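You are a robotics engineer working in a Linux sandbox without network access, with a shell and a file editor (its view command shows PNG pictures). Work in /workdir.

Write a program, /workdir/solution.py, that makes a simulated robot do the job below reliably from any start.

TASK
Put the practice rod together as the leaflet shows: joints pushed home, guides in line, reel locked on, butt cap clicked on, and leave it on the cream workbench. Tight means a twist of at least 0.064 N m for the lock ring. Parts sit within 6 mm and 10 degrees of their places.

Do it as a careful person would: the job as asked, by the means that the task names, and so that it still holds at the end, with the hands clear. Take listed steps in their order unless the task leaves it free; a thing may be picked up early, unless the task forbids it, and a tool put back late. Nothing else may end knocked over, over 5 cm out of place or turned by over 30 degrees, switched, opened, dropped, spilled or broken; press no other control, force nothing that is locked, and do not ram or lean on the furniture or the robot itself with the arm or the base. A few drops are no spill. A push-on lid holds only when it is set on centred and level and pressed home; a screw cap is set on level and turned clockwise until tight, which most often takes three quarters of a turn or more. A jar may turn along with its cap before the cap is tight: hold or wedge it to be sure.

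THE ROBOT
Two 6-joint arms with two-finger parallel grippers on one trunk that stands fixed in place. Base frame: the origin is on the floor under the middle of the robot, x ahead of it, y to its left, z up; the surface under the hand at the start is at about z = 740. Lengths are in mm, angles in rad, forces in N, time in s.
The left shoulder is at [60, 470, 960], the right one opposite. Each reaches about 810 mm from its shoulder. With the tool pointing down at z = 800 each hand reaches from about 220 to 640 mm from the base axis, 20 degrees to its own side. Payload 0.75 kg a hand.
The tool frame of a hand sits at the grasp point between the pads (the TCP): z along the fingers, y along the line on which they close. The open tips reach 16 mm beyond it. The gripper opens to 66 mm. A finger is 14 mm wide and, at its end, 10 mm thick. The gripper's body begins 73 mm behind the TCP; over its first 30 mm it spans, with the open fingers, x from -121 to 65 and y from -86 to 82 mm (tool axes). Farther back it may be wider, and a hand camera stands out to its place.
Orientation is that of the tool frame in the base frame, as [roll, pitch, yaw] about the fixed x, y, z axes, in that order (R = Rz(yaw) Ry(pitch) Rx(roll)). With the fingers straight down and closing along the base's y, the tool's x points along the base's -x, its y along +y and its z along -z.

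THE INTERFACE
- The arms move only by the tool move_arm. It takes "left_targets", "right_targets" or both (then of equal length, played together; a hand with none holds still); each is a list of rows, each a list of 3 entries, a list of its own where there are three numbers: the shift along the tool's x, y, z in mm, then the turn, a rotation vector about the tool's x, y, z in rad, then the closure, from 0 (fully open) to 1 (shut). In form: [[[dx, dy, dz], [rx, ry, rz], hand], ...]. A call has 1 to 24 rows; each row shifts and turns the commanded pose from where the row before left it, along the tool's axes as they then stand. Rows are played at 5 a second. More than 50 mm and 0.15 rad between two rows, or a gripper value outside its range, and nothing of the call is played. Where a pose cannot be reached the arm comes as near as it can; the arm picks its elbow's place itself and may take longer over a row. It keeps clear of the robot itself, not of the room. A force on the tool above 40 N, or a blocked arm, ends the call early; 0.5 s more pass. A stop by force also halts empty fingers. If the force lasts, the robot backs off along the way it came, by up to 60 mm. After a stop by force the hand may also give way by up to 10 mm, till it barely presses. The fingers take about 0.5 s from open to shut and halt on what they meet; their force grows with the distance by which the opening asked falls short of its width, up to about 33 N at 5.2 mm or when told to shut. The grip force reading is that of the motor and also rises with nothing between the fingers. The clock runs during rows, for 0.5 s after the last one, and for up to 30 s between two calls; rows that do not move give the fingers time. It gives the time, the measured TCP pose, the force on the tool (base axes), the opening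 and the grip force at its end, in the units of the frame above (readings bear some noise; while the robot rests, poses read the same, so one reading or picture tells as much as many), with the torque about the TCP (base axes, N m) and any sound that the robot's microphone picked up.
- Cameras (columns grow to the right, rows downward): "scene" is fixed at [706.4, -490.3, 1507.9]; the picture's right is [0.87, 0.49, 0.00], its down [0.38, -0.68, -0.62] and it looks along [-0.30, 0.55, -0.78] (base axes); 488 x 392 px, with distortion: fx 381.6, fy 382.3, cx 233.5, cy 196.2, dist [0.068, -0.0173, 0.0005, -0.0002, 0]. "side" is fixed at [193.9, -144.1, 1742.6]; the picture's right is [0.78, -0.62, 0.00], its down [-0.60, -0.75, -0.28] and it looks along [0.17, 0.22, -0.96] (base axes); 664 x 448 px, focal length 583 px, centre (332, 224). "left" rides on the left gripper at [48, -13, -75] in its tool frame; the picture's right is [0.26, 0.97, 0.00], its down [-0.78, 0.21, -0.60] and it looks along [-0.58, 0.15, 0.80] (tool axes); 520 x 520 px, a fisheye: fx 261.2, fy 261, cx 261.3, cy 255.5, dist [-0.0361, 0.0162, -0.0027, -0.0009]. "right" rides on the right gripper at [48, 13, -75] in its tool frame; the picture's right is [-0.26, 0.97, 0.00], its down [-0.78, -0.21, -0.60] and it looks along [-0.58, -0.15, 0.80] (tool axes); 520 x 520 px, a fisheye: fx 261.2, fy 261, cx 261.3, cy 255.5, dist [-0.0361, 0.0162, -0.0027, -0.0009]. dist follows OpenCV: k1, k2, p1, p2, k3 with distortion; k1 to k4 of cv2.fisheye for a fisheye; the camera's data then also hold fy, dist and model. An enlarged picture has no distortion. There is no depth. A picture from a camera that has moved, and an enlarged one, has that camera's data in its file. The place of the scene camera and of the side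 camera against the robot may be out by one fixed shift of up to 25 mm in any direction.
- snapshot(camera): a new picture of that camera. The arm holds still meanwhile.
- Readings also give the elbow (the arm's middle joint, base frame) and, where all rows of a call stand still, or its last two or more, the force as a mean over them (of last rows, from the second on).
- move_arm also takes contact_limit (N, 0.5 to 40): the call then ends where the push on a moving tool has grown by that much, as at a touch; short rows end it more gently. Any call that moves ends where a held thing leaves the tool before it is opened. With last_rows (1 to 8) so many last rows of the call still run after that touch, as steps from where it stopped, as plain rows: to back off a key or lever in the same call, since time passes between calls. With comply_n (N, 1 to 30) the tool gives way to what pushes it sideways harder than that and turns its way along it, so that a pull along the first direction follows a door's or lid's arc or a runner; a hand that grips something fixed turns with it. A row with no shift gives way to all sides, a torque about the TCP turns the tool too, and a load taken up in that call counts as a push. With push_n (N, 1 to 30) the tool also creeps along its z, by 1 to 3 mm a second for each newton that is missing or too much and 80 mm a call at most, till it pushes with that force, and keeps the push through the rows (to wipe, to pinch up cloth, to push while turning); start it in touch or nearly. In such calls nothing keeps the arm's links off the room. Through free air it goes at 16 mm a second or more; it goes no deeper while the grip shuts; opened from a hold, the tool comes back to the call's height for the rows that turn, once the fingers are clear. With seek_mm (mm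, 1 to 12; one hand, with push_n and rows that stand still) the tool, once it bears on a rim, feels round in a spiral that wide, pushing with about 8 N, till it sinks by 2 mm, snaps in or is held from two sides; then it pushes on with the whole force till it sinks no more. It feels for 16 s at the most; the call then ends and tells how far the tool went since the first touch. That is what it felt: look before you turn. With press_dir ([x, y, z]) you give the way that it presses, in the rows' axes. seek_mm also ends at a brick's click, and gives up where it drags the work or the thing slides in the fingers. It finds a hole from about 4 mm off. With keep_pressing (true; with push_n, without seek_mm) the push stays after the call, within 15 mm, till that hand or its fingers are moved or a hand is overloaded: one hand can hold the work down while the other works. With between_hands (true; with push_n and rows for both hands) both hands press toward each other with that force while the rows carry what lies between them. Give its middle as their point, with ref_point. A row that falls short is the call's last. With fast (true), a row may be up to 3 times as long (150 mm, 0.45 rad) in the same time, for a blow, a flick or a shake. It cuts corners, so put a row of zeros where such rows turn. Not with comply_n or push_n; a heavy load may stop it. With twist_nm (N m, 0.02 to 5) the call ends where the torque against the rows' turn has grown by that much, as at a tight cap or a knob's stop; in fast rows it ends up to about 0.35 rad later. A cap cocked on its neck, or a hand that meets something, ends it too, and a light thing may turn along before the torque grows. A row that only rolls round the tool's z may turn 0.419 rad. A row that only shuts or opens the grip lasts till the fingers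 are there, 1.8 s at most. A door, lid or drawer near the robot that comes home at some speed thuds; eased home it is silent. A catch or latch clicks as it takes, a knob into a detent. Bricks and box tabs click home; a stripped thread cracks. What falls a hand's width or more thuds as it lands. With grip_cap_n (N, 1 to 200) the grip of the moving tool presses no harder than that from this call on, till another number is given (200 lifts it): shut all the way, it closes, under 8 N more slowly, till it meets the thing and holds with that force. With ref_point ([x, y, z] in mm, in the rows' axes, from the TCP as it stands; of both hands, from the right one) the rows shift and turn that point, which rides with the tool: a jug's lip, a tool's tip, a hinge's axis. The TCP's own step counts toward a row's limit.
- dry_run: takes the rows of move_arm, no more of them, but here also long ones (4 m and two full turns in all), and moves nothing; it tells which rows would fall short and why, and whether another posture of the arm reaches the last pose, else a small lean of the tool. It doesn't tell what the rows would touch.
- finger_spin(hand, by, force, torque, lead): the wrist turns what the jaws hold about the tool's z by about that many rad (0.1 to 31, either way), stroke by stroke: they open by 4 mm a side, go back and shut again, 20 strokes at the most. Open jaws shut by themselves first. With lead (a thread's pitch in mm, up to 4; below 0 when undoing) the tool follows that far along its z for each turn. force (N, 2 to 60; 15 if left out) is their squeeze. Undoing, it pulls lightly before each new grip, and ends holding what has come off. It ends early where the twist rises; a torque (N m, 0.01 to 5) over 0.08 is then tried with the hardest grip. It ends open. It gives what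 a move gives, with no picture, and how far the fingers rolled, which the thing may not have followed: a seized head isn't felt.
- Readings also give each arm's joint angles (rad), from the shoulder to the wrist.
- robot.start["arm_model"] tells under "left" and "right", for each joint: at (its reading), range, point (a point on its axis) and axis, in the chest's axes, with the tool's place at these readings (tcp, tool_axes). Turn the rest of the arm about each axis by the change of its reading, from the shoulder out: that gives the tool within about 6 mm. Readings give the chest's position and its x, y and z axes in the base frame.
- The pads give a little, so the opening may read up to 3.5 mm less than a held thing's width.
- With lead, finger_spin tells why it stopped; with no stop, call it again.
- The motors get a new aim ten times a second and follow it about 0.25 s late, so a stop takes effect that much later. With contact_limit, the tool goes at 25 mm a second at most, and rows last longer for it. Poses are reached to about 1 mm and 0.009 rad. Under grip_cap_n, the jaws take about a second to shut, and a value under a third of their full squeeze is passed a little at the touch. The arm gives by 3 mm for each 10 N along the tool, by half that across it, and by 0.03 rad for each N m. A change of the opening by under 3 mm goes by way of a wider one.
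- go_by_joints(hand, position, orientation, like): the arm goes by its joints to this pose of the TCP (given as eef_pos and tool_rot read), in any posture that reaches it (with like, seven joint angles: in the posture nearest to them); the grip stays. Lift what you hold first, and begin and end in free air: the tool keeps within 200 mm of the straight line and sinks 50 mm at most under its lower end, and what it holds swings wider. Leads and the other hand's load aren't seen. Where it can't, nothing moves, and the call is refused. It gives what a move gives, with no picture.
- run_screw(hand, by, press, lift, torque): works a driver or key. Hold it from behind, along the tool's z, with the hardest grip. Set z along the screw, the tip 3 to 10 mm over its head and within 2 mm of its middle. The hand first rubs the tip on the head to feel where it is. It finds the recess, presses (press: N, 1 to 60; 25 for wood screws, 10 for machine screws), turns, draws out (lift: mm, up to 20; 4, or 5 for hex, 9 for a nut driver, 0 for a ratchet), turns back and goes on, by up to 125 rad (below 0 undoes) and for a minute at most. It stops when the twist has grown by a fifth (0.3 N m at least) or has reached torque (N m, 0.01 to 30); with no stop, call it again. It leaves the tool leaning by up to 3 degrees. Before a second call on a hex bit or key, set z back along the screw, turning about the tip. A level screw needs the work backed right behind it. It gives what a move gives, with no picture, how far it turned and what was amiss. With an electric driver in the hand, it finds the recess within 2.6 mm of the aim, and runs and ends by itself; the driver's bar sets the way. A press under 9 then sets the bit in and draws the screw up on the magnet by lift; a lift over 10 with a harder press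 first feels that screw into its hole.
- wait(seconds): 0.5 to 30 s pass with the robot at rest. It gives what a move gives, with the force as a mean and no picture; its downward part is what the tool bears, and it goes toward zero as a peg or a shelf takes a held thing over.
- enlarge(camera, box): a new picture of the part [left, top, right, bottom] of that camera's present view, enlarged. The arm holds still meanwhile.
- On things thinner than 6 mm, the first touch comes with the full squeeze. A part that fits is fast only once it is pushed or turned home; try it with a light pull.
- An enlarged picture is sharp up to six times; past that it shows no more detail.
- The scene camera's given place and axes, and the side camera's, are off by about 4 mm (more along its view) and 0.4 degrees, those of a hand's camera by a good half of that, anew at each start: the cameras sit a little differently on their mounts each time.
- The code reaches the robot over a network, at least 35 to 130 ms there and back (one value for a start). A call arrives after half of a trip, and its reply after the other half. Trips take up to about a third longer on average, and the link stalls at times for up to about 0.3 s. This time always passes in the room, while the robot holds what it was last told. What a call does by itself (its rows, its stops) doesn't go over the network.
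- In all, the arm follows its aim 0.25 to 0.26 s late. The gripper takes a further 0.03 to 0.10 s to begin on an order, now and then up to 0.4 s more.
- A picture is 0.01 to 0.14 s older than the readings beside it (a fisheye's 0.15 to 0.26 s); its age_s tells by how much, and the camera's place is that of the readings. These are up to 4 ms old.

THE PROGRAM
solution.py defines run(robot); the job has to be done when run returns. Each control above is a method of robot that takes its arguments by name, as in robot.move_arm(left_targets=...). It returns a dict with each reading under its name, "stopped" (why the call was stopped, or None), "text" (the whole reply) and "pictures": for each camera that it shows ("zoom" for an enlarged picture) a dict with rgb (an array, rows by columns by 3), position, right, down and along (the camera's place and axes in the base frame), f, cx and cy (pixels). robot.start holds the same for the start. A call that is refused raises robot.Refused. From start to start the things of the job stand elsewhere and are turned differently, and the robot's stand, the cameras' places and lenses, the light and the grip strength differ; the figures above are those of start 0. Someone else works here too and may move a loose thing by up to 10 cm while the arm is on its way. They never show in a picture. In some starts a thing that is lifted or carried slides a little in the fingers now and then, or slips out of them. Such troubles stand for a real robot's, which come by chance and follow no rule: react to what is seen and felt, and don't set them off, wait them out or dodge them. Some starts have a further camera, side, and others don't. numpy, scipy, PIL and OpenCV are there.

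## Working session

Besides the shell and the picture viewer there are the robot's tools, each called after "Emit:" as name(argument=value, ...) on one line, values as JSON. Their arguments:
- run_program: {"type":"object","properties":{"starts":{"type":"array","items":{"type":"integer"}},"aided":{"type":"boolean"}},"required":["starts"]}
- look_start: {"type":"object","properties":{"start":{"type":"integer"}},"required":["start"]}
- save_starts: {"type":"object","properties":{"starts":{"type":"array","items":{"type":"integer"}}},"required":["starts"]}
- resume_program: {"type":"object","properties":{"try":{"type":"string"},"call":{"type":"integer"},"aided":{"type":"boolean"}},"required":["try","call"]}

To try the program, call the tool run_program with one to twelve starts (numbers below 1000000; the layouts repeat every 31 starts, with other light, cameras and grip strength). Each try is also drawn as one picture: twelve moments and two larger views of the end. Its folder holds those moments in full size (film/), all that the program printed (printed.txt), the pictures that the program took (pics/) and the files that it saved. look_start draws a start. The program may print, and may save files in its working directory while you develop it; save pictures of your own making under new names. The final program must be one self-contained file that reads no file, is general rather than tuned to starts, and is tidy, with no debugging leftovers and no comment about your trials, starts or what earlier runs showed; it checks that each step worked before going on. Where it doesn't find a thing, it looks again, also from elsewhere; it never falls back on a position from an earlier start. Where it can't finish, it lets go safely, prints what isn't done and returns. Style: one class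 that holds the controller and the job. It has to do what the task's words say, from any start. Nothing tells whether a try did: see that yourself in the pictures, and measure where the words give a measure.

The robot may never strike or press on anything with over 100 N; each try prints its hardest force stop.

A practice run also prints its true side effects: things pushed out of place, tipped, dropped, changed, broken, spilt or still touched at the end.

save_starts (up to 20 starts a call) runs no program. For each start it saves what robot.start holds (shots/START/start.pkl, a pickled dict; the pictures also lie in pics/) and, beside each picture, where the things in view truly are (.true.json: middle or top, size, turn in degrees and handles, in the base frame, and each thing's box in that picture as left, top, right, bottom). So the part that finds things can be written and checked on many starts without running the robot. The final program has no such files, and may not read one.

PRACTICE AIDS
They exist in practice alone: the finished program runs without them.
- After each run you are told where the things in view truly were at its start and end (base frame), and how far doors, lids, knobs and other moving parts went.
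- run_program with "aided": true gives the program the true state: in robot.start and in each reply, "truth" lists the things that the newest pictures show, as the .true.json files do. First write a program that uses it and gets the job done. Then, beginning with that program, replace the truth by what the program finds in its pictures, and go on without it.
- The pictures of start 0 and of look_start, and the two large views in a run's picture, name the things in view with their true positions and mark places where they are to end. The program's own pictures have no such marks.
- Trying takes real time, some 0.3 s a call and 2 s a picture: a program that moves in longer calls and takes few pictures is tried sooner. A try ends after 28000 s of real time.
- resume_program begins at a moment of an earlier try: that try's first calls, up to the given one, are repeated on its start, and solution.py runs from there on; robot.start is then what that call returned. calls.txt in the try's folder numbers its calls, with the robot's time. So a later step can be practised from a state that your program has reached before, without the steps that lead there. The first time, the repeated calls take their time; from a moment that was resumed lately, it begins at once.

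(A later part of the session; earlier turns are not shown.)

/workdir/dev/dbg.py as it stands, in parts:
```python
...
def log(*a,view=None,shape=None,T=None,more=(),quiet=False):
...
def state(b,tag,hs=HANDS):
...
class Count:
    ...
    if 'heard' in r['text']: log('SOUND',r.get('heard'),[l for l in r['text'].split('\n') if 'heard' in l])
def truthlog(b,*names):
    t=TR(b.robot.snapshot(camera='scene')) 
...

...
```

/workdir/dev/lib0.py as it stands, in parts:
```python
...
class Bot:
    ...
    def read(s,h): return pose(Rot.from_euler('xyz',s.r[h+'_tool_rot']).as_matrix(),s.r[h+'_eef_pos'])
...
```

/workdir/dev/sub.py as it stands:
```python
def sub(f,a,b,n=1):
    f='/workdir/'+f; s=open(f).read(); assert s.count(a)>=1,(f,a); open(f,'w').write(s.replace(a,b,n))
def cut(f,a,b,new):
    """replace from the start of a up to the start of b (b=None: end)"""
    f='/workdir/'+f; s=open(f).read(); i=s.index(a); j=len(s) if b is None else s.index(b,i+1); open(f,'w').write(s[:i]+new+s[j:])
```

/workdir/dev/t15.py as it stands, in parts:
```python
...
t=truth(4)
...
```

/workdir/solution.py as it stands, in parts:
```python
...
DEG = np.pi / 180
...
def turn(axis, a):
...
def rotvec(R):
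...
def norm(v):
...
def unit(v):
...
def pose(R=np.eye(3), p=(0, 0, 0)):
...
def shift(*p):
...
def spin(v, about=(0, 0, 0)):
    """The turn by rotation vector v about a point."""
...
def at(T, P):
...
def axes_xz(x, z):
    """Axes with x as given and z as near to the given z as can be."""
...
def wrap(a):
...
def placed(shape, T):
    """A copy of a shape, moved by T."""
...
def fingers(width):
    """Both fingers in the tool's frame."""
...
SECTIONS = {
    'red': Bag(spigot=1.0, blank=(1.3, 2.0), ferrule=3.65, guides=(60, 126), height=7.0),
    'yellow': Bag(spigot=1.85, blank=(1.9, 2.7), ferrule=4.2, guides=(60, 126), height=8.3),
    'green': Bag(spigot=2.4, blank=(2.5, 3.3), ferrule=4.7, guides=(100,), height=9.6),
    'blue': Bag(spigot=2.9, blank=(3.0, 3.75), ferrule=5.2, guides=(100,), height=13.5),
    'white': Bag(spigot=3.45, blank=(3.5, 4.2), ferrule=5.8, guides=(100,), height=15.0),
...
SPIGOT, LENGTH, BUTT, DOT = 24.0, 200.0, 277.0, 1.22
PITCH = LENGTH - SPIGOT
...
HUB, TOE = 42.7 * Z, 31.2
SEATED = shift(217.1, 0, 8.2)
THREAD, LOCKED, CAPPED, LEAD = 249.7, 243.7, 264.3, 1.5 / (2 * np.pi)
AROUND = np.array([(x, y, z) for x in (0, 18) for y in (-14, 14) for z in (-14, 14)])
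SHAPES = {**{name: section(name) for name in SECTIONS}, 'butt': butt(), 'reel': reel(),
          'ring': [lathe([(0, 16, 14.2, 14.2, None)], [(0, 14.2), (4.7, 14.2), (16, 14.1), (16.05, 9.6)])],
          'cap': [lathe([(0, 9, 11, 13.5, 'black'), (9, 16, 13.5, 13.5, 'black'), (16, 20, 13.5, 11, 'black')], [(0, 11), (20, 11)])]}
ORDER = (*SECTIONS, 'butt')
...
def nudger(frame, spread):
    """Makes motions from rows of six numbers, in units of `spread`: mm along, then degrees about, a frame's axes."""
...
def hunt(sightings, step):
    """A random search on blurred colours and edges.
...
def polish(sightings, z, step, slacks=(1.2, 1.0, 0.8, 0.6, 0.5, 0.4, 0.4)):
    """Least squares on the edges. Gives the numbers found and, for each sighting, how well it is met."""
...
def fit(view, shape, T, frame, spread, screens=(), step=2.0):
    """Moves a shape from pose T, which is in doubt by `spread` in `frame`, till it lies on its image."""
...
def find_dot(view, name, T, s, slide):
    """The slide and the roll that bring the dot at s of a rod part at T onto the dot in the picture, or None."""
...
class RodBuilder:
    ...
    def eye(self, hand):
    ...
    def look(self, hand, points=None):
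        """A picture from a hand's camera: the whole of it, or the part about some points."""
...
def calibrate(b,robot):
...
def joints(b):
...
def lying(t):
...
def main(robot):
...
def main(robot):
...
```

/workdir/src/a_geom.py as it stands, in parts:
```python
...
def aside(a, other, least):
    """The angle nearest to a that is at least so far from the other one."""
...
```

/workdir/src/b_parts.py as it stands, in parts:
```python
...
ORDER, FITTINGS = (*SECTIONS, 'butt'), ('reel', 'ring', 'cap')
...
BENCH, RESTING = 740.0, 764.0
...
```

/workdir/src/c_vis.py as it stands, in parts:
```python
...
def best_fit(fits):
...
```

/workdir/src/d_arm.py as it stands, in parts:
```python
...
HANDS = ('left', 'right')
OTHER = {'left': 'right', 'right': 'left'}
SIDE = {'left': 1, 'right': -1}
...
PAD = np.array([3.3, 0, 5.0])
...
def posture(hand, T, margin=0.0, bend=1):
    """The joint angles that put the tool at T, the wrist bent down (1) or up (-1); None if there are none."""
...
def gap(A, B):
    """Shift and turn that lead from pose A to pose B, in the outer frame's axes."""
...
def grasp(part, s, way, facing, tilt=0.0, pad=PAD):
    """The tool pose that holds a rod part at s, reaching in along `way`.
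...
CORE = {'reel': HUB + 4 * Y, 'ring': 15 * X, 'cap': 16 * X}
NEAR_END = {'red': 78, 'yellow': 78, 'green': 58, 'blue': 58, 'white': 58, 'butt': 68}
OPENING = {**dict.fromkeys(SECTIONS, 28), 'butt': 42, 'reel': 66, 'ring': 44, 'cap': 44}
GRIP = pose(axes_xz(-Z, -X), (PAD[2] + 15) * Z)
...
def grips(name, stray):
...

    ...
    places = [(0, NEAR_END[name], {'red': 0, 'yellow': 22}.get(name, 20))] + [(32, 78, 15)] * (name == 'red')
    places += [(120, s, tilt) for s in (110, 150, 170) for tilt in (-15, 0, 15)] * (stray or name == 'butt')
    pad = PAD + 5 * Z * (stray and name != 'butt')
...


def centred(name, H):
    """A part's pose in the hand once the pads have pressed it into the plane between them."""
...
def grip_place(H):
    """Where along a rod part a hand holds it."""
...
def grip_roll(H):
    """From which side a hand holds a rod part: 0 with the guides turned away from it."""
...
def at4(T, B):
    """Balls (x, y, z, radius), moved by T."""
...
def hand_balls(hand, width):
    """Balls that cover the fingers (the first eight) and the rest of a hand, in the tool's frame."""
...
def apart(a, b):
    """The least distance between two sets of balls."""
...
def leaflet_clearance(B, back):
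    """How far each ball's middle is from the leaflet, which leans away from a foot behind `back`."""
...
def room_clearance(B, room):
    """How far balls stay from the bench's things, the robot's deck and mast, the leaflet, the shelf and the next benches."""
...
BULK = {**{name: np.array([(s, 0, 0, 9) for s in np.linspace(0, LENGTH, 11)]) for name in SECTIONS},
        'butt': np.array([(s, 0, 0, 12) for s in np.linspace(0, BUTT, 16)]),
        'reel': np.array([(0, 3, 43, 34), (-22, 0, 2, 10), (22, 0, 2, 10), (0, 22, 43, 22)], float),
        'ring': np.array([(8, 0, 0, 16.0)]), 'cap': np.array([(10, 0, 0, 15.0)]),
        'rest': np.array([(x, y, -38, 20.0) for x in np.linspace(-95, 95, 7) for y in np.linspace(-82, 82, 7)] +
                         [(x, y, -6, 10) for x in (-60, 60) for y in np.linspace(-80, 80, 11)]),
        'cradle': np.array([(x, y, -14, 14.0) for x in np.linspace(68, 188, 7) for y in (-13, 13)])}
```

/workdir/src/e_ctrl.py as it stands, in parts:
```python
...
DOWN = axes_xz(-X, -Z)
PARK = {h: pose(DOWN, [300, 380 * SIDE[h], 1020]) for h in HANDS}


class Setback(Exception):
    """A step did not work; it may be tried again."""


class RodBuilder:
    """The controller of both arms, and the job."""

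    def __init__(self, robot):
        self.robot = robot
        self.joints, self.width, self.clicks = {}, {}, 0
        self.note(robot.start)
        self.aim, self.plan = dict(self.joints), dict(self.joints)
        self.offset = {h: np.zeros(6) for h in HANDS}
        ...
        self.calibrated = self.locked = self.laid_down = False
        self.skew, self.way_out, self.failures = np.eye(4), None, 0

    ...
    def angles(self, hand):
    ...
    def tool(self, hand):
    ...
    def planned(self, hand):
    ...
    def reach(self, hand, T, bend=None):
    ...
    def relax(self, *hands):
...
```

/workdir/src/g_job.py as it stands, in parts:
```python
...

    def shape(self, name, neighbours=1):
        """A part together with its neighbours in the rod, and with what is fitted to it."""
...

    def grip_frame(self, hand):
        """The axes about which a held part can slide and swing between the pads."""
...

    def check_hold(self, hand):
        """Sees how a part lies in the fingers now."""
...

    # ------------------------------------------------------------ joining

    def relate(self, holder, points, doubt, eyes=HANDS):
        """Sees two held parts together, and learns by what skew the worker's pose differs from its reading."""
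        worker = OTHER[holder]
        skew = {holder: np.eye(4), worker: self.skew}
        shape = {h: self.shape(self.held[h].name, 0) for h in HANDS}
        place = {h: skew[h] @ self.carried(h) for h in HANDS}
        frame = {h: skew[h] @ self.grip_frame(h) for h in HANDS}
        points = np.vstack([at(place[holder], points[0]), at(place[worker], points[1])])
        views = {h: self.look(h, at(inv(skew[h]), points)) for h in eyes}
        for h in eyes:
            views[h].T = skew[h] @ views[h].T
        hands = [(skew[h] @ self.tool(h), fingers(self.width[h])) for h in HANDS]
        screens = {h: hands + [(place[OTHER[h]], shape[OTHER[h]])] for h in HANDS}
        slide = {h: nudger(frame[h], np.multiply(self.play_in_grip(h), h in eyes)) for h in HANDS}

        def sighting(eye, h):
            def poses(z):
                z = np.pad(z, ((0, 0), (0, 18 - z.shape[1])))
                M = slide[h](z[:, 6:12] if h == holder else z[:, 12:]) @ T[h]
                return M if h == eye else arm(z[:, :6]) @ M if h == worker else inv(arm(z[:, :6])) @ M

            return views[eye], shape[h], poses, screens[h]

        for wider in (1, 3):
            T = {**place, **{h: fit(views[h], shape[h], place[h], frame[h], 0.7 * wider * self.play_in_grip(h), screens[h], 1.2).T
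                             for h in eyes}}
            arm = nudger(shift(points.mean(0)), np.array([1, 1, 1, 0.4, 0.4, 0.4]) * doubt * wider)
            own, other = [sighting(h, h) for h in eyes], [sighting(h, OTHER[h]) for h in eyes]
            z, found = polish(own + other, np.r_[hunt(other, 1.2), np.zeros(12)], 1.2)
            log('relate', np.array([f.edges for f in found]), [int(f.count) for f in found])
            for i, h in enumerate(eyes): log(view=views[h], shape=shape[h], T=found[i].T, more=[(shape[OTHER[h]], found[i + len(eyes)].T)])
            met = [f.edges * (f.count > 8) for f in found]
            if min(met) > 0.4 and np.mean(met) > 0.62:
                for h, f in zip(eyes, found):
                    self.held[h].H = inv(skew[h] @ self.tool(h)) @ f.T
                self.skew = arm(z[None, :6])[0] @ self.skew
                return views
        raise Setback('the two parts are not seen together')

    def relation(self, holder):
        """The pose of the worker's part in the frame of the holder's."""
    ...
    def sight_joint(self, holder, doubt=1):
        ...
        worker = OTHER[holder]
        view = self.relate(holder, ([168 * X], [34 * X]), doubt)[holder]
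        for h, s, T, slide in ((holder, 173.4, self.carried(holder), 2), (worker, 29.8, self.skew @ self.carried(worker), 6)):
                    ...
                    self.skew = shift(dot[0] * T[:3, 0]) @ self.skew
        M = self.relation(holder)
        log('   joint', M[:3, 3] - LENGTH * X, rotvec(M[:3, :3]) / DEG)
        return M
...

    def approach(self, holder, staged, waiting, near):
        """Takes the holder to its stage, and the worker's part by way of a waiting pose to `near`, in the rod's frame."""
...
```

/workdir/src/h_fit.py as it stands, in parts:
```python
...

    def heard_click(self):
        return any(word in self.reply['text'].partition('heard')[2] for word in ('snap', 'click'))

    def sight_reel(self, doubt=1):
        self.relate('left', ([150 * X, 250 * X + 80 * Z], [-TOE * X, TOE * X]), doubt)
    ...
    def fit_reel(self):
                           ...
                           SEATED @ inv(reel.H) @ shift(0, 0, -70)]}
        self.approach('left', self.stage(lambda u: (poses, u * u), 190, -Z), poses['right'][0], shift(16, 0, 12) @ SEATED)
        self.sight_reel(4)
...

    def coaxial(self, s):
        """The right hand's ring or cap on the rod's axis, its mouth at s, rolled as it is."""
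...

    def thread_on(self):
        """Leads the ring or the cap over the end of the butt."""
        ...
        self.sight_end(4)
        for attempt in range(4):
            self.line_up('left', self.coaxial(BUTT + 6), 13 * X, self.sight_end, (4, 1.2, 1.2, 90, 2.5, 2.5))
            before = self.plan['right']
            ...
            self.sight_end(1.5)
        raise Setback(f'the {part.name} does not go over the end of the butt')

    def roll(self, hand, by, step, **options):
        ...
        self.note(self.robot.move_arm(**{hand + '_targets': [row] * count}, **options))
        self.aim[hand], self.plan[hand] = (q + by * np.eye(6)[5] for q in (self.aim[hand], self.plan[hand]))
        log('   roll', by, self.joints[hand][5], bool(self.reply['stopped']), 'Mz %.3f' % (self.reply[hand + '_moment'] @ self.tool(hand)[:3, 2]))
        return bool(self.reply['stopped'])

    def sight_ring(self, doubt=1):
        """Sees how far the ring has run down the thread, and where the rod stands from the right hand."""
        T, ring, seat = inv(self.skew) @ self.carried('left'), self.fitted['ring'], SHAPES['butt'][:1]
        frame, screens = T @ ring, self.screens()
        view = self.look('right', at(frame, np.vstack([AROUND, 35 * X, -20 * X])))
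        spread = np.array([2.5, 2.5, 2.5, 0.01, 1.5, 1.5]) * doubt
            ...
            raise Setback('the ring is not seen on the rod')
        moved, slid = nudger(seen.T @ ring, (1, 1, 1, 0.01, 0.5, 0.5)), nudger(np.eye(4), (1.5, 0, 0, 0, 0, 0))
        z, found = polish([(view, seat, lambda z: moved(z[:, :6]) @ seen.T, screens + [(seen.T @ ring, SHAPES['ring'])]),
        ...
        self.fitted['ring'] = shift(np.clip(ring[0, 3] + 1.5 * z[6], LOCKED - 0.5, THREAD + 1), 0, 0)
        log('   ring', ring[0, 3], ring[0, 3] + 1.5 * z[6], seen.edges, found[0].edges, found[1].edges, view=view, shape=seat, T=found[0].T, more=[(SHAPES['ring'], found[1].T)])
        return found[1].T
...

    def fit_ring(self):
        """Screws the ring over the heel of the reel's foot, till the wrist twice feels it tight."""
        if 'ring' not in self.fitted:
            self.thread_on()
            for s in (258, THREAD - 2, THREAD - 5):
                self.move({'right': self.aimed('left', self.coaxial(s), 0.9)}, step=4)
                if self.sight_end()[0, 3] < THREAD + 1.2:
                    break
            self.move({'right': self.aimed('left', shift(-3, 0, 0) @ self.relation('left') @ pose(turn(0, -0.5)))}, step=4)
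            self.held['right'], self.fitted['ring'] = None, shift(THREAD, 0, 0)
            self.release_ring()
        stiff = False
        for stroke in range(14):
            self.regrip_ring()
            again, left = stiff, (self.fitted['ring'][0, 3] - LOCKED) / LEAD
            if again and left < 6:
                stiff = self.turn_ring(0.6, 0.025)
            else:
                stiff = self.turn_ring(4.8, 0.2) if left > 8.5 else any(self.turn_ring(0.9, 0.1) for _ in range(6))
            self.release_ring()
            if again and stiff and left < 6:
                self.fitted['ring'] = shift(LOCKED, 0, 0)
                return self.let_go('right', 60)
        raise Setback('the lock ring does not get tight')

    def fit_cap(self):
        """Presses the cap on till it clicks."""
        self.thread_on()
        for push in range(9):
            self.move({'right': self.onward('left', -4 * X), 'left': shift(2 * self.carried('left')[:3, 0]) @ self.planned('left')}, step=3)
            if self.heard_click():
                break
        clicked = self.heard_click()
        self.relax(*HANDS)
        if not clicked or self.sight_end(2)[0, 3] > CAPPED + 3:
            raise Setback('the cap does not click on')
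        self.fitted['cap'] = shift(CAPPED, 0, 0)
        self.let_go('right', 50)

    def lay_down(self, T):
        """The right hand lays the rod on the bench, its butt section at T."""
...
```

View /workdir/v/s1.png

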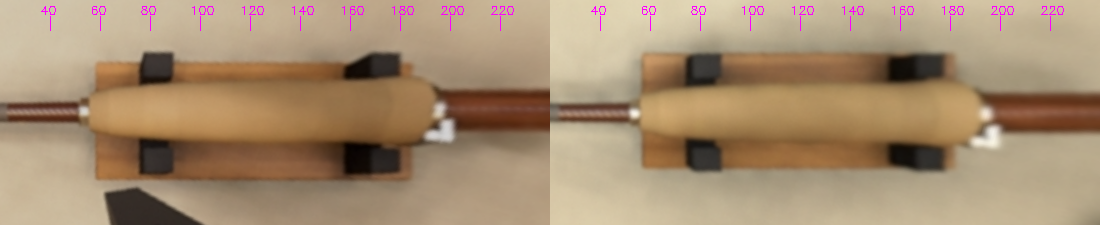

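```bash
cd /workdir/dev; python3 - <<'E'
from sub import *
sub('src/d_arm.py',"np.array([(x, y, -14, 14.0) for x in np.linspace(68, 188, 7) for y in (-13, 13)])}",
"""np.array([(x, y, -38, 20.0) for x in np.linspace(68, 188, 6) for y in (-14, 14)] +
                           [(x, y, -8, 9) for x in (83, 173) for y in (-16, 0, 16)])}""")
sub('src/d_arm.py',"for s in (110, 150, 170) for tilt","for s in (110, 130, 150) for tilt")
sub('src/d_arm.py',"PARK = {h: pose(DOWN, [300, 380 * SIDE[h], 1020]) for h in HANDS}\n","""PARK = {h: pose(DOWN, [300, 380 * SIDE[h], 1020]) for h in HANDS}
PICKER = {**dict.fromkeys(SECTIONS, 'left'), **dict.fromkeys(('butt', *FITTINGS), 'right')}


def hold(hand, name, s, roll, play, side):
    \"\"\"A hand's grip on the rod: by which part, where, from which side give or take `play`, and which way it faces.\"\"\"
    return Bag(hand=hand, name=name, s=s, roll=roll * DEG, play=play * DEG, side=side)


# While a part is the rod's last: the grip in which the next one is fitted, and a spare grip for the other hand.
HOLDS = {**{name: (hold('right', name, 155, roll, 8, 1), hold('left', name, NEAR_END[name], roll - 180, 25, -1))
            for name, roll in (('red', 197), ('yellow', 156), ('green', 134), ('blue', 200))},
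         'white': (hold('left', 'white', 155, 190, 8, 1), hold('right', 'blue', 60, 197, 8, 1)),
         'butt': (hold('left', 'butt', 135, -45, 15, 1), hold('right', 'butt', 80, 90, 4, -1))}
""")
F='src/g_job.py'
cut(F,"    def shape(self","    def grip_frame","")
cut(F,"    def check_hold","    # ------------------------------------------------------------ joining",'''    def holds(self, hand):
        """Sees how a part lies in the fingers now, and tells whether it does. Empty fingers are noted as such."""
        part = self.held[hand]
        if self.width[hand] < 0.8:
            self.held[hand], self.search_near = None, self.tool(hand)[:2, 3]
            return False
        part.H = centred(part.name, part.H)
        view, shape = self.look(hand), self.shape(part.name)
        found = fit(view, shape, self.carried(hand), self.grip_frame(hand), (2, 0.8, 2, 2, 2, 0.7), self.screens(), widths=(1, 2.2, 4, 8), enough=0.75)
        H = inv(self.tool(hand)) @ found.T
        off = at(H, CORE.get(part.name, grip_place(H) * X)) - PAD
        log('hold', hand, part.name, found.merit, found.colour, int(found.count), 'at', at(inv(H), PAD), 'off', off, 'dir', H[:3, 0], 'g', grip_roll(H) / DEG, 'w', self.width[hand], view=view, shape=shape, T=found.T)
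        if found.merit < 0.5 or abs(off[1]) > 8 or norm(off) > 18 or self.width[hand] < 0.6 * part.width - 1:
            return False
        part.H = H
        return True

    def check_hold(self, hand):
        name = self.held[hand].name
        if not self.holds(hand):
            raise Setback(f'the {name} part has slipped in the {hand} hand')

    def take(self, hand, name, T):
        """Shuts the fingers on a part that stands at T."""
        H = inv(self.tool(hand)) @ T
        log('   before closing', at(inv(H), PAD), 'g', grip_roll(H) / DEG)
        self.grip(hand, 0, 4)
        if self.width[hand] < 0.8:
            raise Setback(f'the {hand} hand missed the {name} part')
        self.held[hand] = Bag(name=name, H=centred(name, H), width=self.width[hand])

    def withdraw(self):
        """Takes the working hand back by the way out that was noted; if it holds nothing, it opens first."""
        (hand, *shifts), self.way_out = self.way_out, None
        if not self.held[hand] and self.closure[hand] == 1:
            self.grip(hand, min(66, self.width[hand] + 26))
        for d in shifts:
            self.nudge(hand, d, step=6 if self.held[hand] else 12)

    def let_go(self, hand, way=None):
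        self.held[hand], self.way_out = None, (hand, -55 * self.tool(hand)[:3, 2] if way is None else way)
        self.withdraw()

    def clutter(self, name):
        """Balls that cover what lies on the bench, but for one part."""
        return np.vstack([at4(T, BULK[other]) for other, T in self.place.items() if other != name])

    def best_grip(self, hand, name, T, carrying=False):
        """The best way for a hand to pick a part up at T, with its cost; for carrying it far, a leaning one."""
        back, clutter, best = max(self.room.back, T[0, 3] + 50), self.clutter(name), Bag(cost=np.inf)
        for cost, grip in grips(name, name in self.strays):
            G = grip(T)
            if all(posture(hand, shift(0, 0, up) @ G, 0.06) is not None for up in (0, 90)):
                B = at4(G, hand_balls(hand, OPENING[name]))
                cost += 5 * max(0, (B[:, 3] - leaflet_clearance(B, back)).max()) - 100 * carrying * norm(G[:2, 2])
                if name in self.strays or name in FITTINGS:
                    cost += 3 * max(0, -apart(B, clutter))
                best = Bag(cost=cost, grip=grip) if cost < best.cost else best
        return best

    def pick(self, hand, name):
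        """Lifts a part off the bench."""
        T = self.place[name]
        best = self.best_grip(hand, name, T, name in FITTINGS and hand != PICKER[name])
        if best.cost == np.inf:
            del self.place[name]
            raise Setback(f'the {name} part is out of reach')
        grip = best.grip
        core = CORE.get(name, grip_place(inv(grip(T)) @ T) * X)
        turns = np.array({'reel': (1, 12, 1), 'ring': (0.01, 1, 1), 'cap': (0.01, 1, 1)}.get(name, (4, 1.5, 1.5)))
        log('PICK', hand, name, T[:3, 3], 'cost', float(best.cost), 'z', grip(T)[:3, 2])
        self.closure[hand] = 0.0
        self.travel(hand, self.reach(hand, shift(0, 0, 72) @ grip(T), 1))
        T = self.see(hand, name, T, (5, 5, 5, *turns), T @ shift(core))
        self.closure[hand], self.way_out = 1 - OPENING[name] / 66, (hand, 65 * Z)
        self.move({hand: shift(0, 0, 34 if name == 'reel' else 22) @ grip(T)}, step=10)
        for attempt in range(3):
            T = self.place[name] = self.see(hand, name, T, (2, 2, 2, *turns / 2.5), T @ shift(core))
            off = (grip(T) - self.tool(hand))[:3, 3]
            log('   off', off)
            if abs(off[:2] @ self.tool(hand)[:2, 1]) < (1 if name == 'reel' else 3):
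                break
            self.nudge(hand, 0.8 * off * [1, 1, 0], step=4)
        self.move({hand: shift(0, 0, off[2]) @ self.planned(hand) if name == 'reel' else grip(T)}, step=6)
        self.search_near = at(self.place.pop(name), core)[:2]
        self.take(hand, name, T)
        self.way_out = None
        self.nudge(hand, 25 * Z, step=8, rest=0)
        self.nudge(hand, 65 * Z)
        if not self.holds(hand):
            if self.held[hand]:
                self.nudge(hand, -84 * Z, step=10)
                self.let_go(hand, 80 * Z)
            raise Setback(f'the {name} part has slipped in the {hand} hand')

    def free_place(self, hand):
        """A pose on the bench for what a hand holds: clear of all else, and where it is easily picked up again."""
        part, room = self.held[hand], self.room
        load, clutter = at4(inv(part.H), self.load(hand)), self.clutter(part.name)
        length, middle = np.ptp(load[:, 0]), (load[:, 0].max() + load[:, 0].min()) / 2
        if part.name in ORDER:
            roll, height = grip_roll(part.H), 13 + 3 * ('reel' in self.fitted and part.name == 'butt')
            roll += np.clip(np.copysign(np.pi / 2, roll) - roll, -0.5, 0.5)
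            lie = pose(turn(1, -0.012 * (length > BUTT)) @ axes_xz(X, -Z) @ turn(0, -roll), (-middle, 0, height))
        else:
            lie = shift(0, 0, lying(part.name)[0]) @ lying(part.name)[1][0]
        sway, places = min(np.pi, (450 / max(length, 1)) ** 2), []
        for x, y, yaw in self.dice.uniform((room.edge + 30, room.right + length / 2, -sway), (600, room.left - length / 2, sway), (2500, 3)):
            T = pose(turn(2, yaw - np.pi / 2), (x, y, BENCH)) @ lie
            B = at4(T, load)
            inside = (np.min([B[:, 0] - room.edge, room.left - B[:, 1], B[:, 1] - room.right, room.back - 30 - B[:, 0]], 0) - B[:, 3]).min()
            postures = [posture(hand, shift(0, 0, up) @ T @ inv(part.H), 0.08) for up in (0, 95)]
            if all(q is not None for q in postures):
                body = at4(T @ inv(part.H), hand_balls(hand, OPENING[part.name]))
                free = min(45, inside + 12, apart(B, clutter), 30 + apart(body, clutter), 30 + room_clearance(body[8:], room))
                places.append(Bag(T=T, cost=-3 * free + self.dice.random()))
        places = sorted(places, key=lambda place: place.cost)[:80]
        for place in places if self.next_part() else ():
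            place.cost += min(200, self.best_grip(PICKER[part.name], part.name, place.T).cost)
        if not places:
            raise Setback(f'there is no place to put the {part.name} part')
        log('free place', *[(round(p.cost), p.T[:3, 3].round(), p.T[:2, 0]) for p in sorted(places, key=lambda place: place.cost)[:1]], len(places))
        return min(places, key=lambda place: place.cost).T

    def put_down(self, hand):
        """Lays what a hand holds on a free place of the bench, and sees that it lies there."""
        part, T = self.held[hand], self.free_place(hand)
        above = shift(0, 0, 95) @ spin(0.04 * np.cross(Z, T[:3, 0]) * (part.name in self.rod), T[:3, 3]) @ T
        self.make_way(OTHER[hand], at4(T @ inv(part.H), self.load(hand)))
        self.travel(hand, self.reach(hand, above @ inv(part.H), 1))
        self.way_out = hand, 60 * Z
        for up in (32, -3):
            if not self.holds(hand) and not self.held[hand]:
                raise Setback(f'the {part.name} part has slipped out of the {hand} hand')
            self.move({hand: shift(0, 0, up) @ T @ inv(part.H)}, step=6, swing=0.02)
        state(self, 'down', [hand])
        self.holds(hand)
        T, self.search_near = self.tool(hand) @ part.H, self.tool(hand)[:2, 3]
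        self.strays.add(part.name)
        self.let_go(hand, 70 * Z)
        spread = (4, 4, 4, 10, 1.5, 1.5) if part.name in ORDER else (3, 3, 3, 1.5, 1.5, 1.5)
        self.place[part.name] = self.see(hand, part.name, T, spread, T @ shift(CORE.get(part.name, 100 * X)))
        self.laid_down = not self.next_part()

    def hand_over(self, giver, wanted):
        """The other hand takes the upright rod, as near to a wanted grip as the giver's hand allows."""
        taker, part, name = OTHER[giver], self.held[giver], wanted.name
        onward = shift(PITCH * (ORDER.index(name) - ORDER.index(part.name)), 0, 0)
        taken = grip_place(part.H @ onward)
        if abs(wanted.s - taken) < 40:
            return self.put_down(giver)
        s = taken + np.copysign(max(55, abs(wanted.s - taken)), wanted.s - taken)
        roll = aside(wanted.roll, grip_roll(part.H), 105 * DEG * (abs(s - taken) < 140))
        log('OVER', taker, name, float(s), roll / DEG)

        def grip_at(T, u):
            return grasp(T, s, T[:3, :3] @ turn(0, roll + wanted.play * u) @ Z, wanted.side, (10 + 5 * wanted.side) * DEG)

        def scene(u):
            G, H = grip_at(np.eye(4), u), inv(part.H @ onward)
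            close = apart(*[at4(T, hand_balls(h, 20))[8:] for h, T in ((giver, H), (taker, G))])
            return {giver: [H, H @ shift(0, 0, -60), H], taker: [G @ shift(0, 0, -45), G]}, u * u + (max(0, 15 - close) / 3) ** 2

        staged = self.stage(scene, (s + taken) / 2, -Z)
        self.travel(giver, staged[giver])
        self.check_hold(giver)
        self.closure[taker] = 1 - (50 if name == 'butt' else 40) / 66
        T, u = self.carried(giver) @ onward, staged['u']
        self.travel(taker, self.reach(taker, grip_at(T, u) @ shift(0, 0, -45), np.sign(staged[taker][4])), False)
        T = self.see(taker, name, T, (4, 4, 4, 3, 2, 2), T @ shift(s, 0, 0))
        self.way_out = taker, -45 * self.tool(taker)[:3, 2]
        self.move({taker: grip_at(T, u) @ shift(0, 0, -16)}, step=8)
        T = self.see(taker, name, T, (2, 2, 2, 2, 1, 1), T @ shift(s, 0, 0))
        self.move({taker: grip_at(T, u)}, step=5)
        self.take(taker, name, T)
        self.part_with(giver)
        self.check_hold(taker)

    def part_with(self, hand):
        """While both hands hold the rod, takes the strain out of the arms and lets one hand go."""
        self.held[hand], self.way_out = None, (hand, -55 * self.tool(hand)[:3, 2])
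        self.relax(*HANDS)
        self.withdraw()

''')
# relate
cut(F,"    def relate(self","    def relation(self",'''    def relate(self, holder, points, doubt, eyes=HANDS):
        """Sees two held parts together, and learns by what skew the worker's pose differs from its reading."""
        worker = OTHER[holder]
        skew = {holder: np.eye(4), worker: self.skew}
        shape = {h: self.shape(self.held[h].name, 0, ['ring']) for h in HANDS}
        place = {h: skew[h] @ self.carried(h) for h in HANDS}
        frame = {h: skew[h] @ self.grip_frame(h) for h in HANDS}
        points = np.vstack([at(place[holder], points[0]), at(place[worker], points[1])])
        views = {h: self.look(h, at(inv(skew[h]), points)) for h in eyes}
        for h in eyes:
            views[h].T = skew[h] @ views[h].T
        around = [(skew[h] @ self.tool(h), fingers(self.width[h])) for h in HANDS]
        around += [(place[holder] @ SEATED, SHAPES['reel'])] * ('reel' in self.fitted)
        screens = {h: around + [(place[OTHER[h]], shape[OTHER[h]])] for h in HANDS}
        slide = {h: nudger(frame[h], np.multiply(self.play_in_grip(h), h in eyes)) for h in HANDS}
        T = {**place, **{h: fit(views[h], shape[h], place[h], frame[h], 0.7 * self.play_in_grip(h), screens[h], 1.2, (1, 3)).T
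                         for h in eyes}}

        def sighting(eye, h):
            def poses(z):
                z = np.pad(z, ((0, 0), (0, 18 - z.shape[1])))
                M = slide[h](z[:, 6:12] if h == holder else z[:, 12:]) @ T[h]
                return M if h == eye else arm(z[:, :6]) @ M if h == worker else inv(arm(z[:, :6])) @ M

            return views[eye], shape[h], poses, screens[h]

        own, other, tried = [sighting(h, h) for h in eyes], [sighting(h, OTHER[h]) for h in eyes], []
        for wider in (0, 1, 3, 6):
            arm = nudger(shift(points.mean(0)), np.array([1, 1, 1, 0.4, 0.4, 0.4]) * doubt * max(1, wider))
            z, found = polish(own + other, np.r_[hunt(other, 1.2) if wider else np.zeros(6), np.zeros(12)], 1.2)
            met = [f.edges * (f.count > 8) for f in found]
            tried.append(Bag(merit=np.mean(met) - 0.004 * wider, least=min(met), found=found, skew=arm(z[None, :6])[0]))
            if wider and best_fit(tried).least > 0.75:
                break
        best = best_fit(tried)
        log('relate', np.array([f.edges for f in best.found]), [int(f.count) for f in best.found], np.array([t.merit for t in tried]))
        for i, h in enumerate(eyes): log(view=views[h], shape=shape[h], T=best.found[i].T, more=[(shape[OTHER[h]], best.found[i + len(eyes)].T)])
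        if best.least < 0.4 or best.merit < 0.62:
            raise Setback('the two parts are not seen together')
        self.skew = best.skew @ self.skew
        for h, f in zip(eyes, best.found):
            self.held[h].H = inv(skew[h] @ self.tool(h)) @ f.T
            views[h].T = best.skew @ views[h].T if h == worker else views[h].T
        return views

''')
cut(F,"        view = self.relate(holder, ([168","        M = self.relation(holder)\n        log('   joint'",'''        views = self.relate(holder, ([168 * X], [34 * X]), doubt)
        for h, s, T, slide in ((holder, 173.4, self.carried(holder), 2), (worker, 29.8, self.skew @ self.carried(worker), 6)):
            part = self.held[h]
            dots = (find_dot(views[eye], part.name, T, s, slide) for eye in (holder, worker))
            dot = next((dot for dot in dots if dot is not None), None)
            if dot is not None:
                part.H, part.dotted = part.H @ pose(turn(0, dot[1])), True
                if abs(dot[1]) > 20 * DEG:
                    raise Setback(f'the {part.name} part has rolled in the {h} hand')
                if h == worker and T[:3, 0] @ (T[:3, 3] - at(self.carried(holder), 190 * X)) < 0:
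                    self.skew = shift(dot[0] * T[:3, 0]) @ self.skew
''')
cut(F,"    def approach(self",None,'''    def approach(self, holder, staged, waiting, near, *way_out):
        """Takes the holder to its stage, and the worker by way of a waiting pose till its part is at `near`.

        The poses and the shifts of the way out are in the frame of the holder's part.
        """
        worker = OTHER[holder]
        self.travel(holder, staged[holder])
        self.check_hold(holder)
        self.travel(worker, self.reach(worker, self.carried(holder) @ waiting, np.sign(staged[worker][4])), False)
        if self.held[worker]:
            self.check_hold(worker)
        self.skew, self.way_out = np.eye(4), (worker, *[self.carried(holder)[:3, :3] @ d for d in way_out])
        self.move({worker: self.carried(holder) @ near @ inv(self.held[worker].H if self.held[worker] else GRIP)}, step=8)

    def join(self, holder):
        """Pushes the spigot of the worker's part home in the ferrule of the holder's, dots in line."""
        worker = OTHER[holder]
        a, b = self.held[holder], self.held[worker]
        poses = {holder: [inv(a.H), inv(a.H) @ shift(0, 0, -70), shift(6, 0, 0) @ inv(a.H)],
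                 worker: [shift(LENGTH + 45, 0, 0) @ inv(b.H), shift(PITCH - 12, 0, 0) @ inv(b.H)]}
        self.approach(holder, self.stage(lambda u: (poses, u * u), LENGTH, -Z), poses[worker][0], shift(LENGTH + 11, 0, 0), 45 * X)
        a.dotted = b.dotted = False
        self.sight_joint(holder, 4)

        def in_line(s):
            return pose(turn(0, -0.6 * self.twist), s * X)

        for attempt in range(4):
            self.line_up(holder, in_line(LENGTH + 4.5), 13 * X, lambda: self.sight_joint(holder), (4, 1.3, 1.3, 4, 3, 3))
            if not (a.dotted and b.dotted):
                raise Setback(f'the dots of the {a.name} and {b.name} parts are not both seen')
            before = self.plan[worker]
            self.move({worker: self.onward(holder, (LENGTH - 7 - self.relation(holder)[0, 3]) * X)}, step=3)
            M = self.sight_joint(holder)
            if norm(M[1:3, 3]) < 1.5 and M[0, 3] < LENGTH - 2.5:
                break
            log('MISSED')
            self.move({worker: before}, step=5)
            self.sight_joint(holder, 1.5)
        else:
            raise Setback(f'the {b.name} spigot does not find its ferrule')
        for depth in (14, 15.5, 17, 17.5):
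            self.move({worker: self.aimed(holder, in_line(LENGTH - depth), 0.9)}, step=3)
            if abs(gap(self.sight_joint(holder), in_line(0))[3]) < 2.2 * DEG:
                break
        for extra in (7, 11, 15):
            home = self.onward(holder, (PITCH - extra - self.relation(holder)[0, 3]) * X)
            self.move({worker: home, holder: shift(0.4 * extra * self.carried(holder)[:3, 0]) @ self.planned(holder)}, step=4)
            state(self, 'pushed')
            self.relax(holder, worker)
            M = self.sight_joint(holder, 1.5)
            roll = rotvec(M[:3, :3])[0]
            if max(abs(roll), abs(self.twist + roll)) > 7 * DEG:
                raise Setback(f'the dots of the {a.name} and {b.name} parts are out of line')
            if M[0, 3] < PITCH + 1.2:
                self.rod.append(b.name)
                self.twist += roll
                return self.let_go(holder)
        raise Setback(f'the {b.name} spigot does not go home')
''')
F='src/h_fit.py'
cut(F,"    def heard_click","    def sight_reel","")
cut(F,"        self.approach('left', self.stage(lambda u: (poses, u * u), 190","    def coaxial",'''        self.approach('left', self.stage(lambda u: (poses, u * u), 190, -Z), poses['right'][0], shift(16, 0, 12) @ SEATED,
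                      14 * X + 2 * Z, 6 * X + 25 * Z)
        self.sight_reel(4)
        for sideways in (1.5, 2.1, 0.8, 1.5, -0.2, 2.8):
            self.line_up('left', shift(9, sideways, 1) @ SEATED, 13 * X + 3 * Z, self.sight_reel, (4, 0.8, 1.5, 2.5, 1.5, 3), -TOE)
            before, clicks = self.plan['right'], self.clicks
            self.move({'right': self.onward('left', (SEATED[0, 3] - self.relation('left')[0, 3]) * X - 3 * Z)}, step=3)
            for push in range(8):
                short = 0 if self.clicks > clicks else self.sight_reel(1.3)[0, 3] - SEATED[0, 3]
                if self.clicks > clicks or push > 1 and short > 5:
                    break
                self.move({'right': self.onward('left', -5 * X - Z * (push < 1))}, step=3)
            if self.clicks > clicks or short < 0.5:
                self.fitted['reel'] = SEATED
                return self.part_with('right')
            log('REEL BLOCKED')
            self.move({'right': before}, step=5)
            self.sight_reel(1.5)
        raise Setback('the reel does not click under the hood')

    def sight_end(self, doubt=1):
        self.relate('left', ([180 * X, BUTT * X, *(LOCKED * X + AROUND)], AROUND), doubt, ['right'])
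        M = self.relation('left')
        log('   end', M[:3, 3], 'dir', M[1:3, 0] / DEG)
        return M

''')
cut(F,"    def thread_on","        for attempt in range(4):\n            self.line_up('left', self.coaxial",'''    def face_end(self, name):
        """Brings the right hand, with the ring or the cap or empty, in front of the butt's end."""
        butt, H = self.held['left'], self.held['right'].H if self.held['right'] else GRIP

        def scene(u):
            stops = ((325, H), (245, H), (240, GRIP if name == 'ring' else H))
            return {'left': [inv(butt.H)], 'right': [pose(turn(0, 2 * u), s * X) @ inv(M) for s, M in stops]}, 0

        staged = self.stage(scene, 230, unit([0, -1, -0.3]))
        self.approach('left', staged, scene(staged['u'])[0]['right'][0], pose(turn(0, 2 * staged['u']), 300 * X), 60 * X)

    def thread_on(self, name):
        """Leads the ring or the cap over the end of the butt."""
        self.face_end(name)
        self.sight_end(4)
''')
sub(F,"f'the {part.name} does not go over","f'the {name} does not go over")
cut(F,"        self.aim[hand], self.plan[hand] = (q + by","    def sight_ring",'''        self.aim[hand], self.plan[hand] = (q + by * np.eye(6)[5] for q in (self.aim[hand], self.plan[hand]))
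        log('   roll', by, self.joints[hand][5], bool(self.reply['stopped']), 'Mz %.3f' % (self.reply[hand + '_moment'] @ self.tool(hand)[:3, 2]))
        if self.reply['stopped']:
            self.aim[hand][5], self.plan[hand][5] = self.joints[hand][5], self.angles(hand)[5]
        return bool(self.reply['stopped'])

''')
cut(F,"        view = self.look('right', at(frame","        moved, slid",'''        frame, screens = T @ ring, self.screens() + [(T @ SEATED, SHAPES['reel'])]
        view = self.look('right', at(frame, np.vstack([AROUND, 35 * X, -50 * X])))
        seen = fit(view, seat + placed(SHAPES['ring'], ring), T, frame, np.array([2.5, 2.5, 2.5, 0.01, 1.5, 1.5]) * doubt, screens, 1.2, (1, 2, 4), 0.85)
        if seen.merit < 0.62:
            log('   ring?', seen.merit, view=view, shape=seat + placed(SHAPES['ring'], ring), T=seen.T)
            raise Setback('the ring is not seen on the rod')
''')
sub(F,"        frame, screens = T @ ring, self.screens()\n","")
sub(F,"1.5 * z[6], seen.edges,","1.5 * z[6], seen.merit,")
cut(F,"    def fit_ring",None,'''    def fit_ring(self):
        """Sets the ring on the thread of the reel seat, and tightens it."""
        self.thread_on('ring')
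        for s in (258, THREAD - 2, THREAD - 5):
            self.move({'right': self.aimed('left', self.coaxial(s), 0.9)}, step=4)
            seen = self.sight_end()[0, 3]
            if seen < THREAD + 1.2:
                break
        if seen > THREAD + 4:
            raise Setback('the ring does not reach the thread')
        self.move({'right': self.aimed('left', shift(-3, 0, 0) @ self.relation('left') @ pose(turn(0, -0.5)))}, step=4)
        self.held['right'], self.fitted['ring'] = None, shift(THREAD, 0, 0)
        self.release_ring()
        self.tighten_ring()

    def return_to_ring(self):
        self.closure['right'] = 1 - OPENING['ring'] / 66
        self.face_end('ring')
        self.face_ring(38, 2)
        self.tighten_ring()

    def tighten_ring(self):
        """Screws the ring over the heel of the reel's foot, till the wrist twice feels it tight."""
        stiff = False
        for stroke in range(14):
            self.regrip_ring()
            left = (self.fitted['ring'][0, 3] - LOCKED) / LEAD
            again = stiff and left < 6.5
            if again:
                stiff = self.turn_ring(0.6, 0.025)
            else:
                stiff = self.turn_ring(4.8, 0.2) if left > 6.5 else any(self.turn_ring(0.9, 0.1) for _ in range(6))
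            self.release_ring()
            if again and stiff:
                self.fitted['ring'], self.locked = shift(LOCKED, 0, 0), True
                return self.withdraw()
        raise Setback('the lock ring does not get tight')

    def fit_cap(self):
        """Presses the cap on till it clicks."""
        self.thread_on('cap')
        clicks = self.clicks
        for push in range(9):
            self.move({'right': self.onward('left', -4 * X), 'left': shift(2 * self.carried('left')[:3, 0]) @ self.planned('left')}, step=3)
            if self.clicks > clicks:
                self.fitted['cap'] = shift(CAPPED, 0, 0)
                return self.part_with('right')
            if norm(self.sight_end(1.5)[1:3, 3]) > 3.5:
                break
        raise Setback('the cap does not click on')
''')
open('/workdir/src/i_plan.py','w').write('''
    # ------------------------------------------------------------ the job

    def missing(self):
        return [name for name in (*ORDER, *FITTINGS) if name not in self.rod and name not in self.fitted]

    def next_part(self):
        return 'ring' if 'ring' in self.fitted and not self.locked else next(iter(self.missing()), None)

    def holder(self):
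        return next((h for h in HANDS if self.held[h] and self.held[h].name in self.rod), None)

    def has(self, wanted):
        """Whether the rod is held about as wanted."""
        part = self.held[wanted.hand]
        return bool(part and part.name == wanted.name and part.H[0, 0] * wanted.side > 0
                    and abs(grip_place(part.H) - wanted.s) < (18 if part.name == 'butt' else 11)
                    and abs(wrap(grip_roll(part.H) - wanted.roll)) < 20 * DEG + 1.5 * wanted.play)

    def step(self):
        """Does the next thing that the job needs, from however things stand."""
        if not self.calibrated:
            return self.calibrate()
        name, last, holder = self.next_part(), self.rod[-1], self.holder()
        wanted, spare = HOLDS[last][::1 if name else -1]
        worker, ready = OTHER[wanted.hand], self.has(wanted) and not self.start_afresh
        for hand, part in self.held.items():
            if part and hand != holder:
                if not ready or part.name != name or name in ORDER and grip_place(part.H) > 95:
                    return self.put_down(hand)
                return self.join(holder) if name in ORDER else getattr(self, 'fit_' + name)()
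        lost = [part for part in [last] * (not holder) + self.missing() if part not in self.place]
        if lost:
            return self.find(lost)
        for part in self.missing():
            if self.best_grip(PICKER[part], part, self.place[part]).cost > 190:
                if holder != OTHER[PICKER[part]]:
                    return self.pick(OTHER[PICKER[part]], part)
                if part == name:
                    return self.hand_over(holder, wanted if holder == spare.hand else spare)
        if not holder:
            costs = {h: self.best_grip(h, last, self.place[last]).cost + 200 * (h != PICKER[last]) for h in HANDS}
            return self.pick(min(costs, key=costs.get), last)
        if not ready:
            self.start_afresh = False
            return self.hand_over(holder, wanted if holder == spare.hand else spare)
        if not name:
            return self.put_down(holder)
        return self.return_to_ring() if name in self.fitted else self.pick(worker, name)

    def regroup(self):
        """After a setback: parts the hands, and sees what they still hold. What cannot be made out is put down."""
        if self.way_out:
            self.withdraw()
        for hand in HANDS:
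            if self.held[hand] and not self.holds(hand) and self.held[hand]:
                self.park(hand)
                if not self.holds(hand) and self.held[hand]:
                    self.put_down(hand)

    def clear_hands(self):
        """Puts down whatever is still held, and parks the arms."""
        for hand in sorted(HANDS, key=lambda h: h == self.holder()):
            if self.held[hand]:
                self.put_down(hand)
        for hand in HANDS:
            self.park(hand)

    def attempt(self, action):
        """Does something after getting over the last setback, if there was one. Tells whether it went well."""
        try:
            if self.setback:
                self.regroup()
            self.setback = None
            action()
        except (Setback, self.robot.Refused, ValueError, cv2.error) as trouble:
            self.setback, self.failures = str(trouble), self.failures + 1
            self.start_afresh = self.failures % 4 == 0
            log('SETBACK', self.failures, trouble, trace(trouble))
        return not self.setback

    def build(self):
        for _ in range(150):
            if self.laid_down or self.failures > 14:
                break
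            before = self.calibrated, self.next_part()
            self.attempt(self.step)
            if before != (self.calibrated, self.next_part()):
                self.failures, self.start_afresh = 0, False
                log('DONE', before[1], self.robot.n)
        reason = self.setback
        cleared = any(self.attempt(self.clear_hands) for _ in range(4))
        undone = [f'the {name} part is not fitted' for name in self.missing()] + [what for what, done in (
            ('the lock ring is not tight', self.locked), ('the rod is not laid on the bench', self.laid_down),
            ('the hands are not clear', cleared)) if not done]
        print(f'Not done: {"; ".join(undone)}. Last trouble: {reason}.' if undone else 'The rod is put together and lies on the bench.')


def run(robot):
    RodBuilder(robot).build()
''')
sub('src/e_ctrl.py',"self.skew, self.way_out, self.failures = np.eye(4), None, 0","self.skew, self.way_out = np.eye(4), None\n        self.setback, self.failures, self.start_afresh = None, 0, False")
s=open('dbg.py').read()
s=s[:s.index('def truthlog')]+'''def trace(e):
    import traceback
    return ' < '.join(f'{f.name}' for f in traceback.extract_tb(e.__traceback__)[::-1][:5]) if isinstance(e,Setback) else traceback.format_exc()
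def run(robot):
    import traceback
    b=RodBuilder(Count(robot)); ME[0]=b
    try: main(b) if 'main' in globals() else b.build()
    except Exception as e:
        log('CRASH',traceback.format_exc()); print('CRASH',repr(e)[:100])
        if 'Fake' in type(robot).__name__: raise
'''
open('dbg.py','w').write(s)
E
cat > mk.sh <<'E'
#!/bin/bash
cd /workdir; cat src/[a-m]_*.py dev/dbg.py > solution.py
[ -n "$1" ] && cat $(for f in ${1//,/ }; do echo dev/$f; done) >> solution.py; python3 -c "import ast;ast.parse(open('/workdir/solution.py').read())"
E
./mk.sh; python3 -m pyflakes ../solution.py 2>&1 | head
```

```text
python3.13: No module named pyflakesTraceback (most recent call last):
  File "<stdin>", line 6, in <module>
  File "/workdir/dev/sub.py", line 2, in sub
    f='/workdir/'+f; s=open(f).read(); assert s.count(a)>=1,(f,a); open(f,'w').write(s.replace(a,b,n))
                                              ^^^^^^^^^^^^^
AssertionError: ('/workdir/src/d_arm.py', 'PARK = {h: pose(DOWN, [300, 380 * SIDE[h], 1020]) for h in HANDS}\n')
```

```bash
d=$(ls -dt /tmp/bash_jobs.*/* | sed -n 2p); ls -la $d; grep -rl 'def return_to_ring' /tmp/bash_jobs.* /tmp/*.sh 2>/dev/null | head
```

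```text
total 140
drwxr-xr-x 10 agent agent  4096 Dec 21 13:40 .
drwxr-xr-x 22 root  root   4096 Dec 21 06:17 ..
drwxr-xr-x  3 agent agent  4096 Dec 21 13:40 bak
drwxr-xr-x  2 agent agent  4096 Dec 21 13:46 dev
drwxr-xr-x  2 agent agent  4096 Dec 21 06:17 pics
drwxr-xr-x 71 agent agent  4096 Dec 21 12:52 runs
drwxr-xr-x 33 agent agent  4096 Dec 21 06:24 shots
-rw-r--r--  1 agent agent 91586 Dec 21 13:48 solution.py
drwxr-xr-x  2 agent agent  4096 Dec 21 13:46 src
drwxr-xr-x  3 agent agent  4096 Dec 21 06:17 start0
drwxr-xr-x  2 agent agent  4096 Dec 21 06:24 v
```

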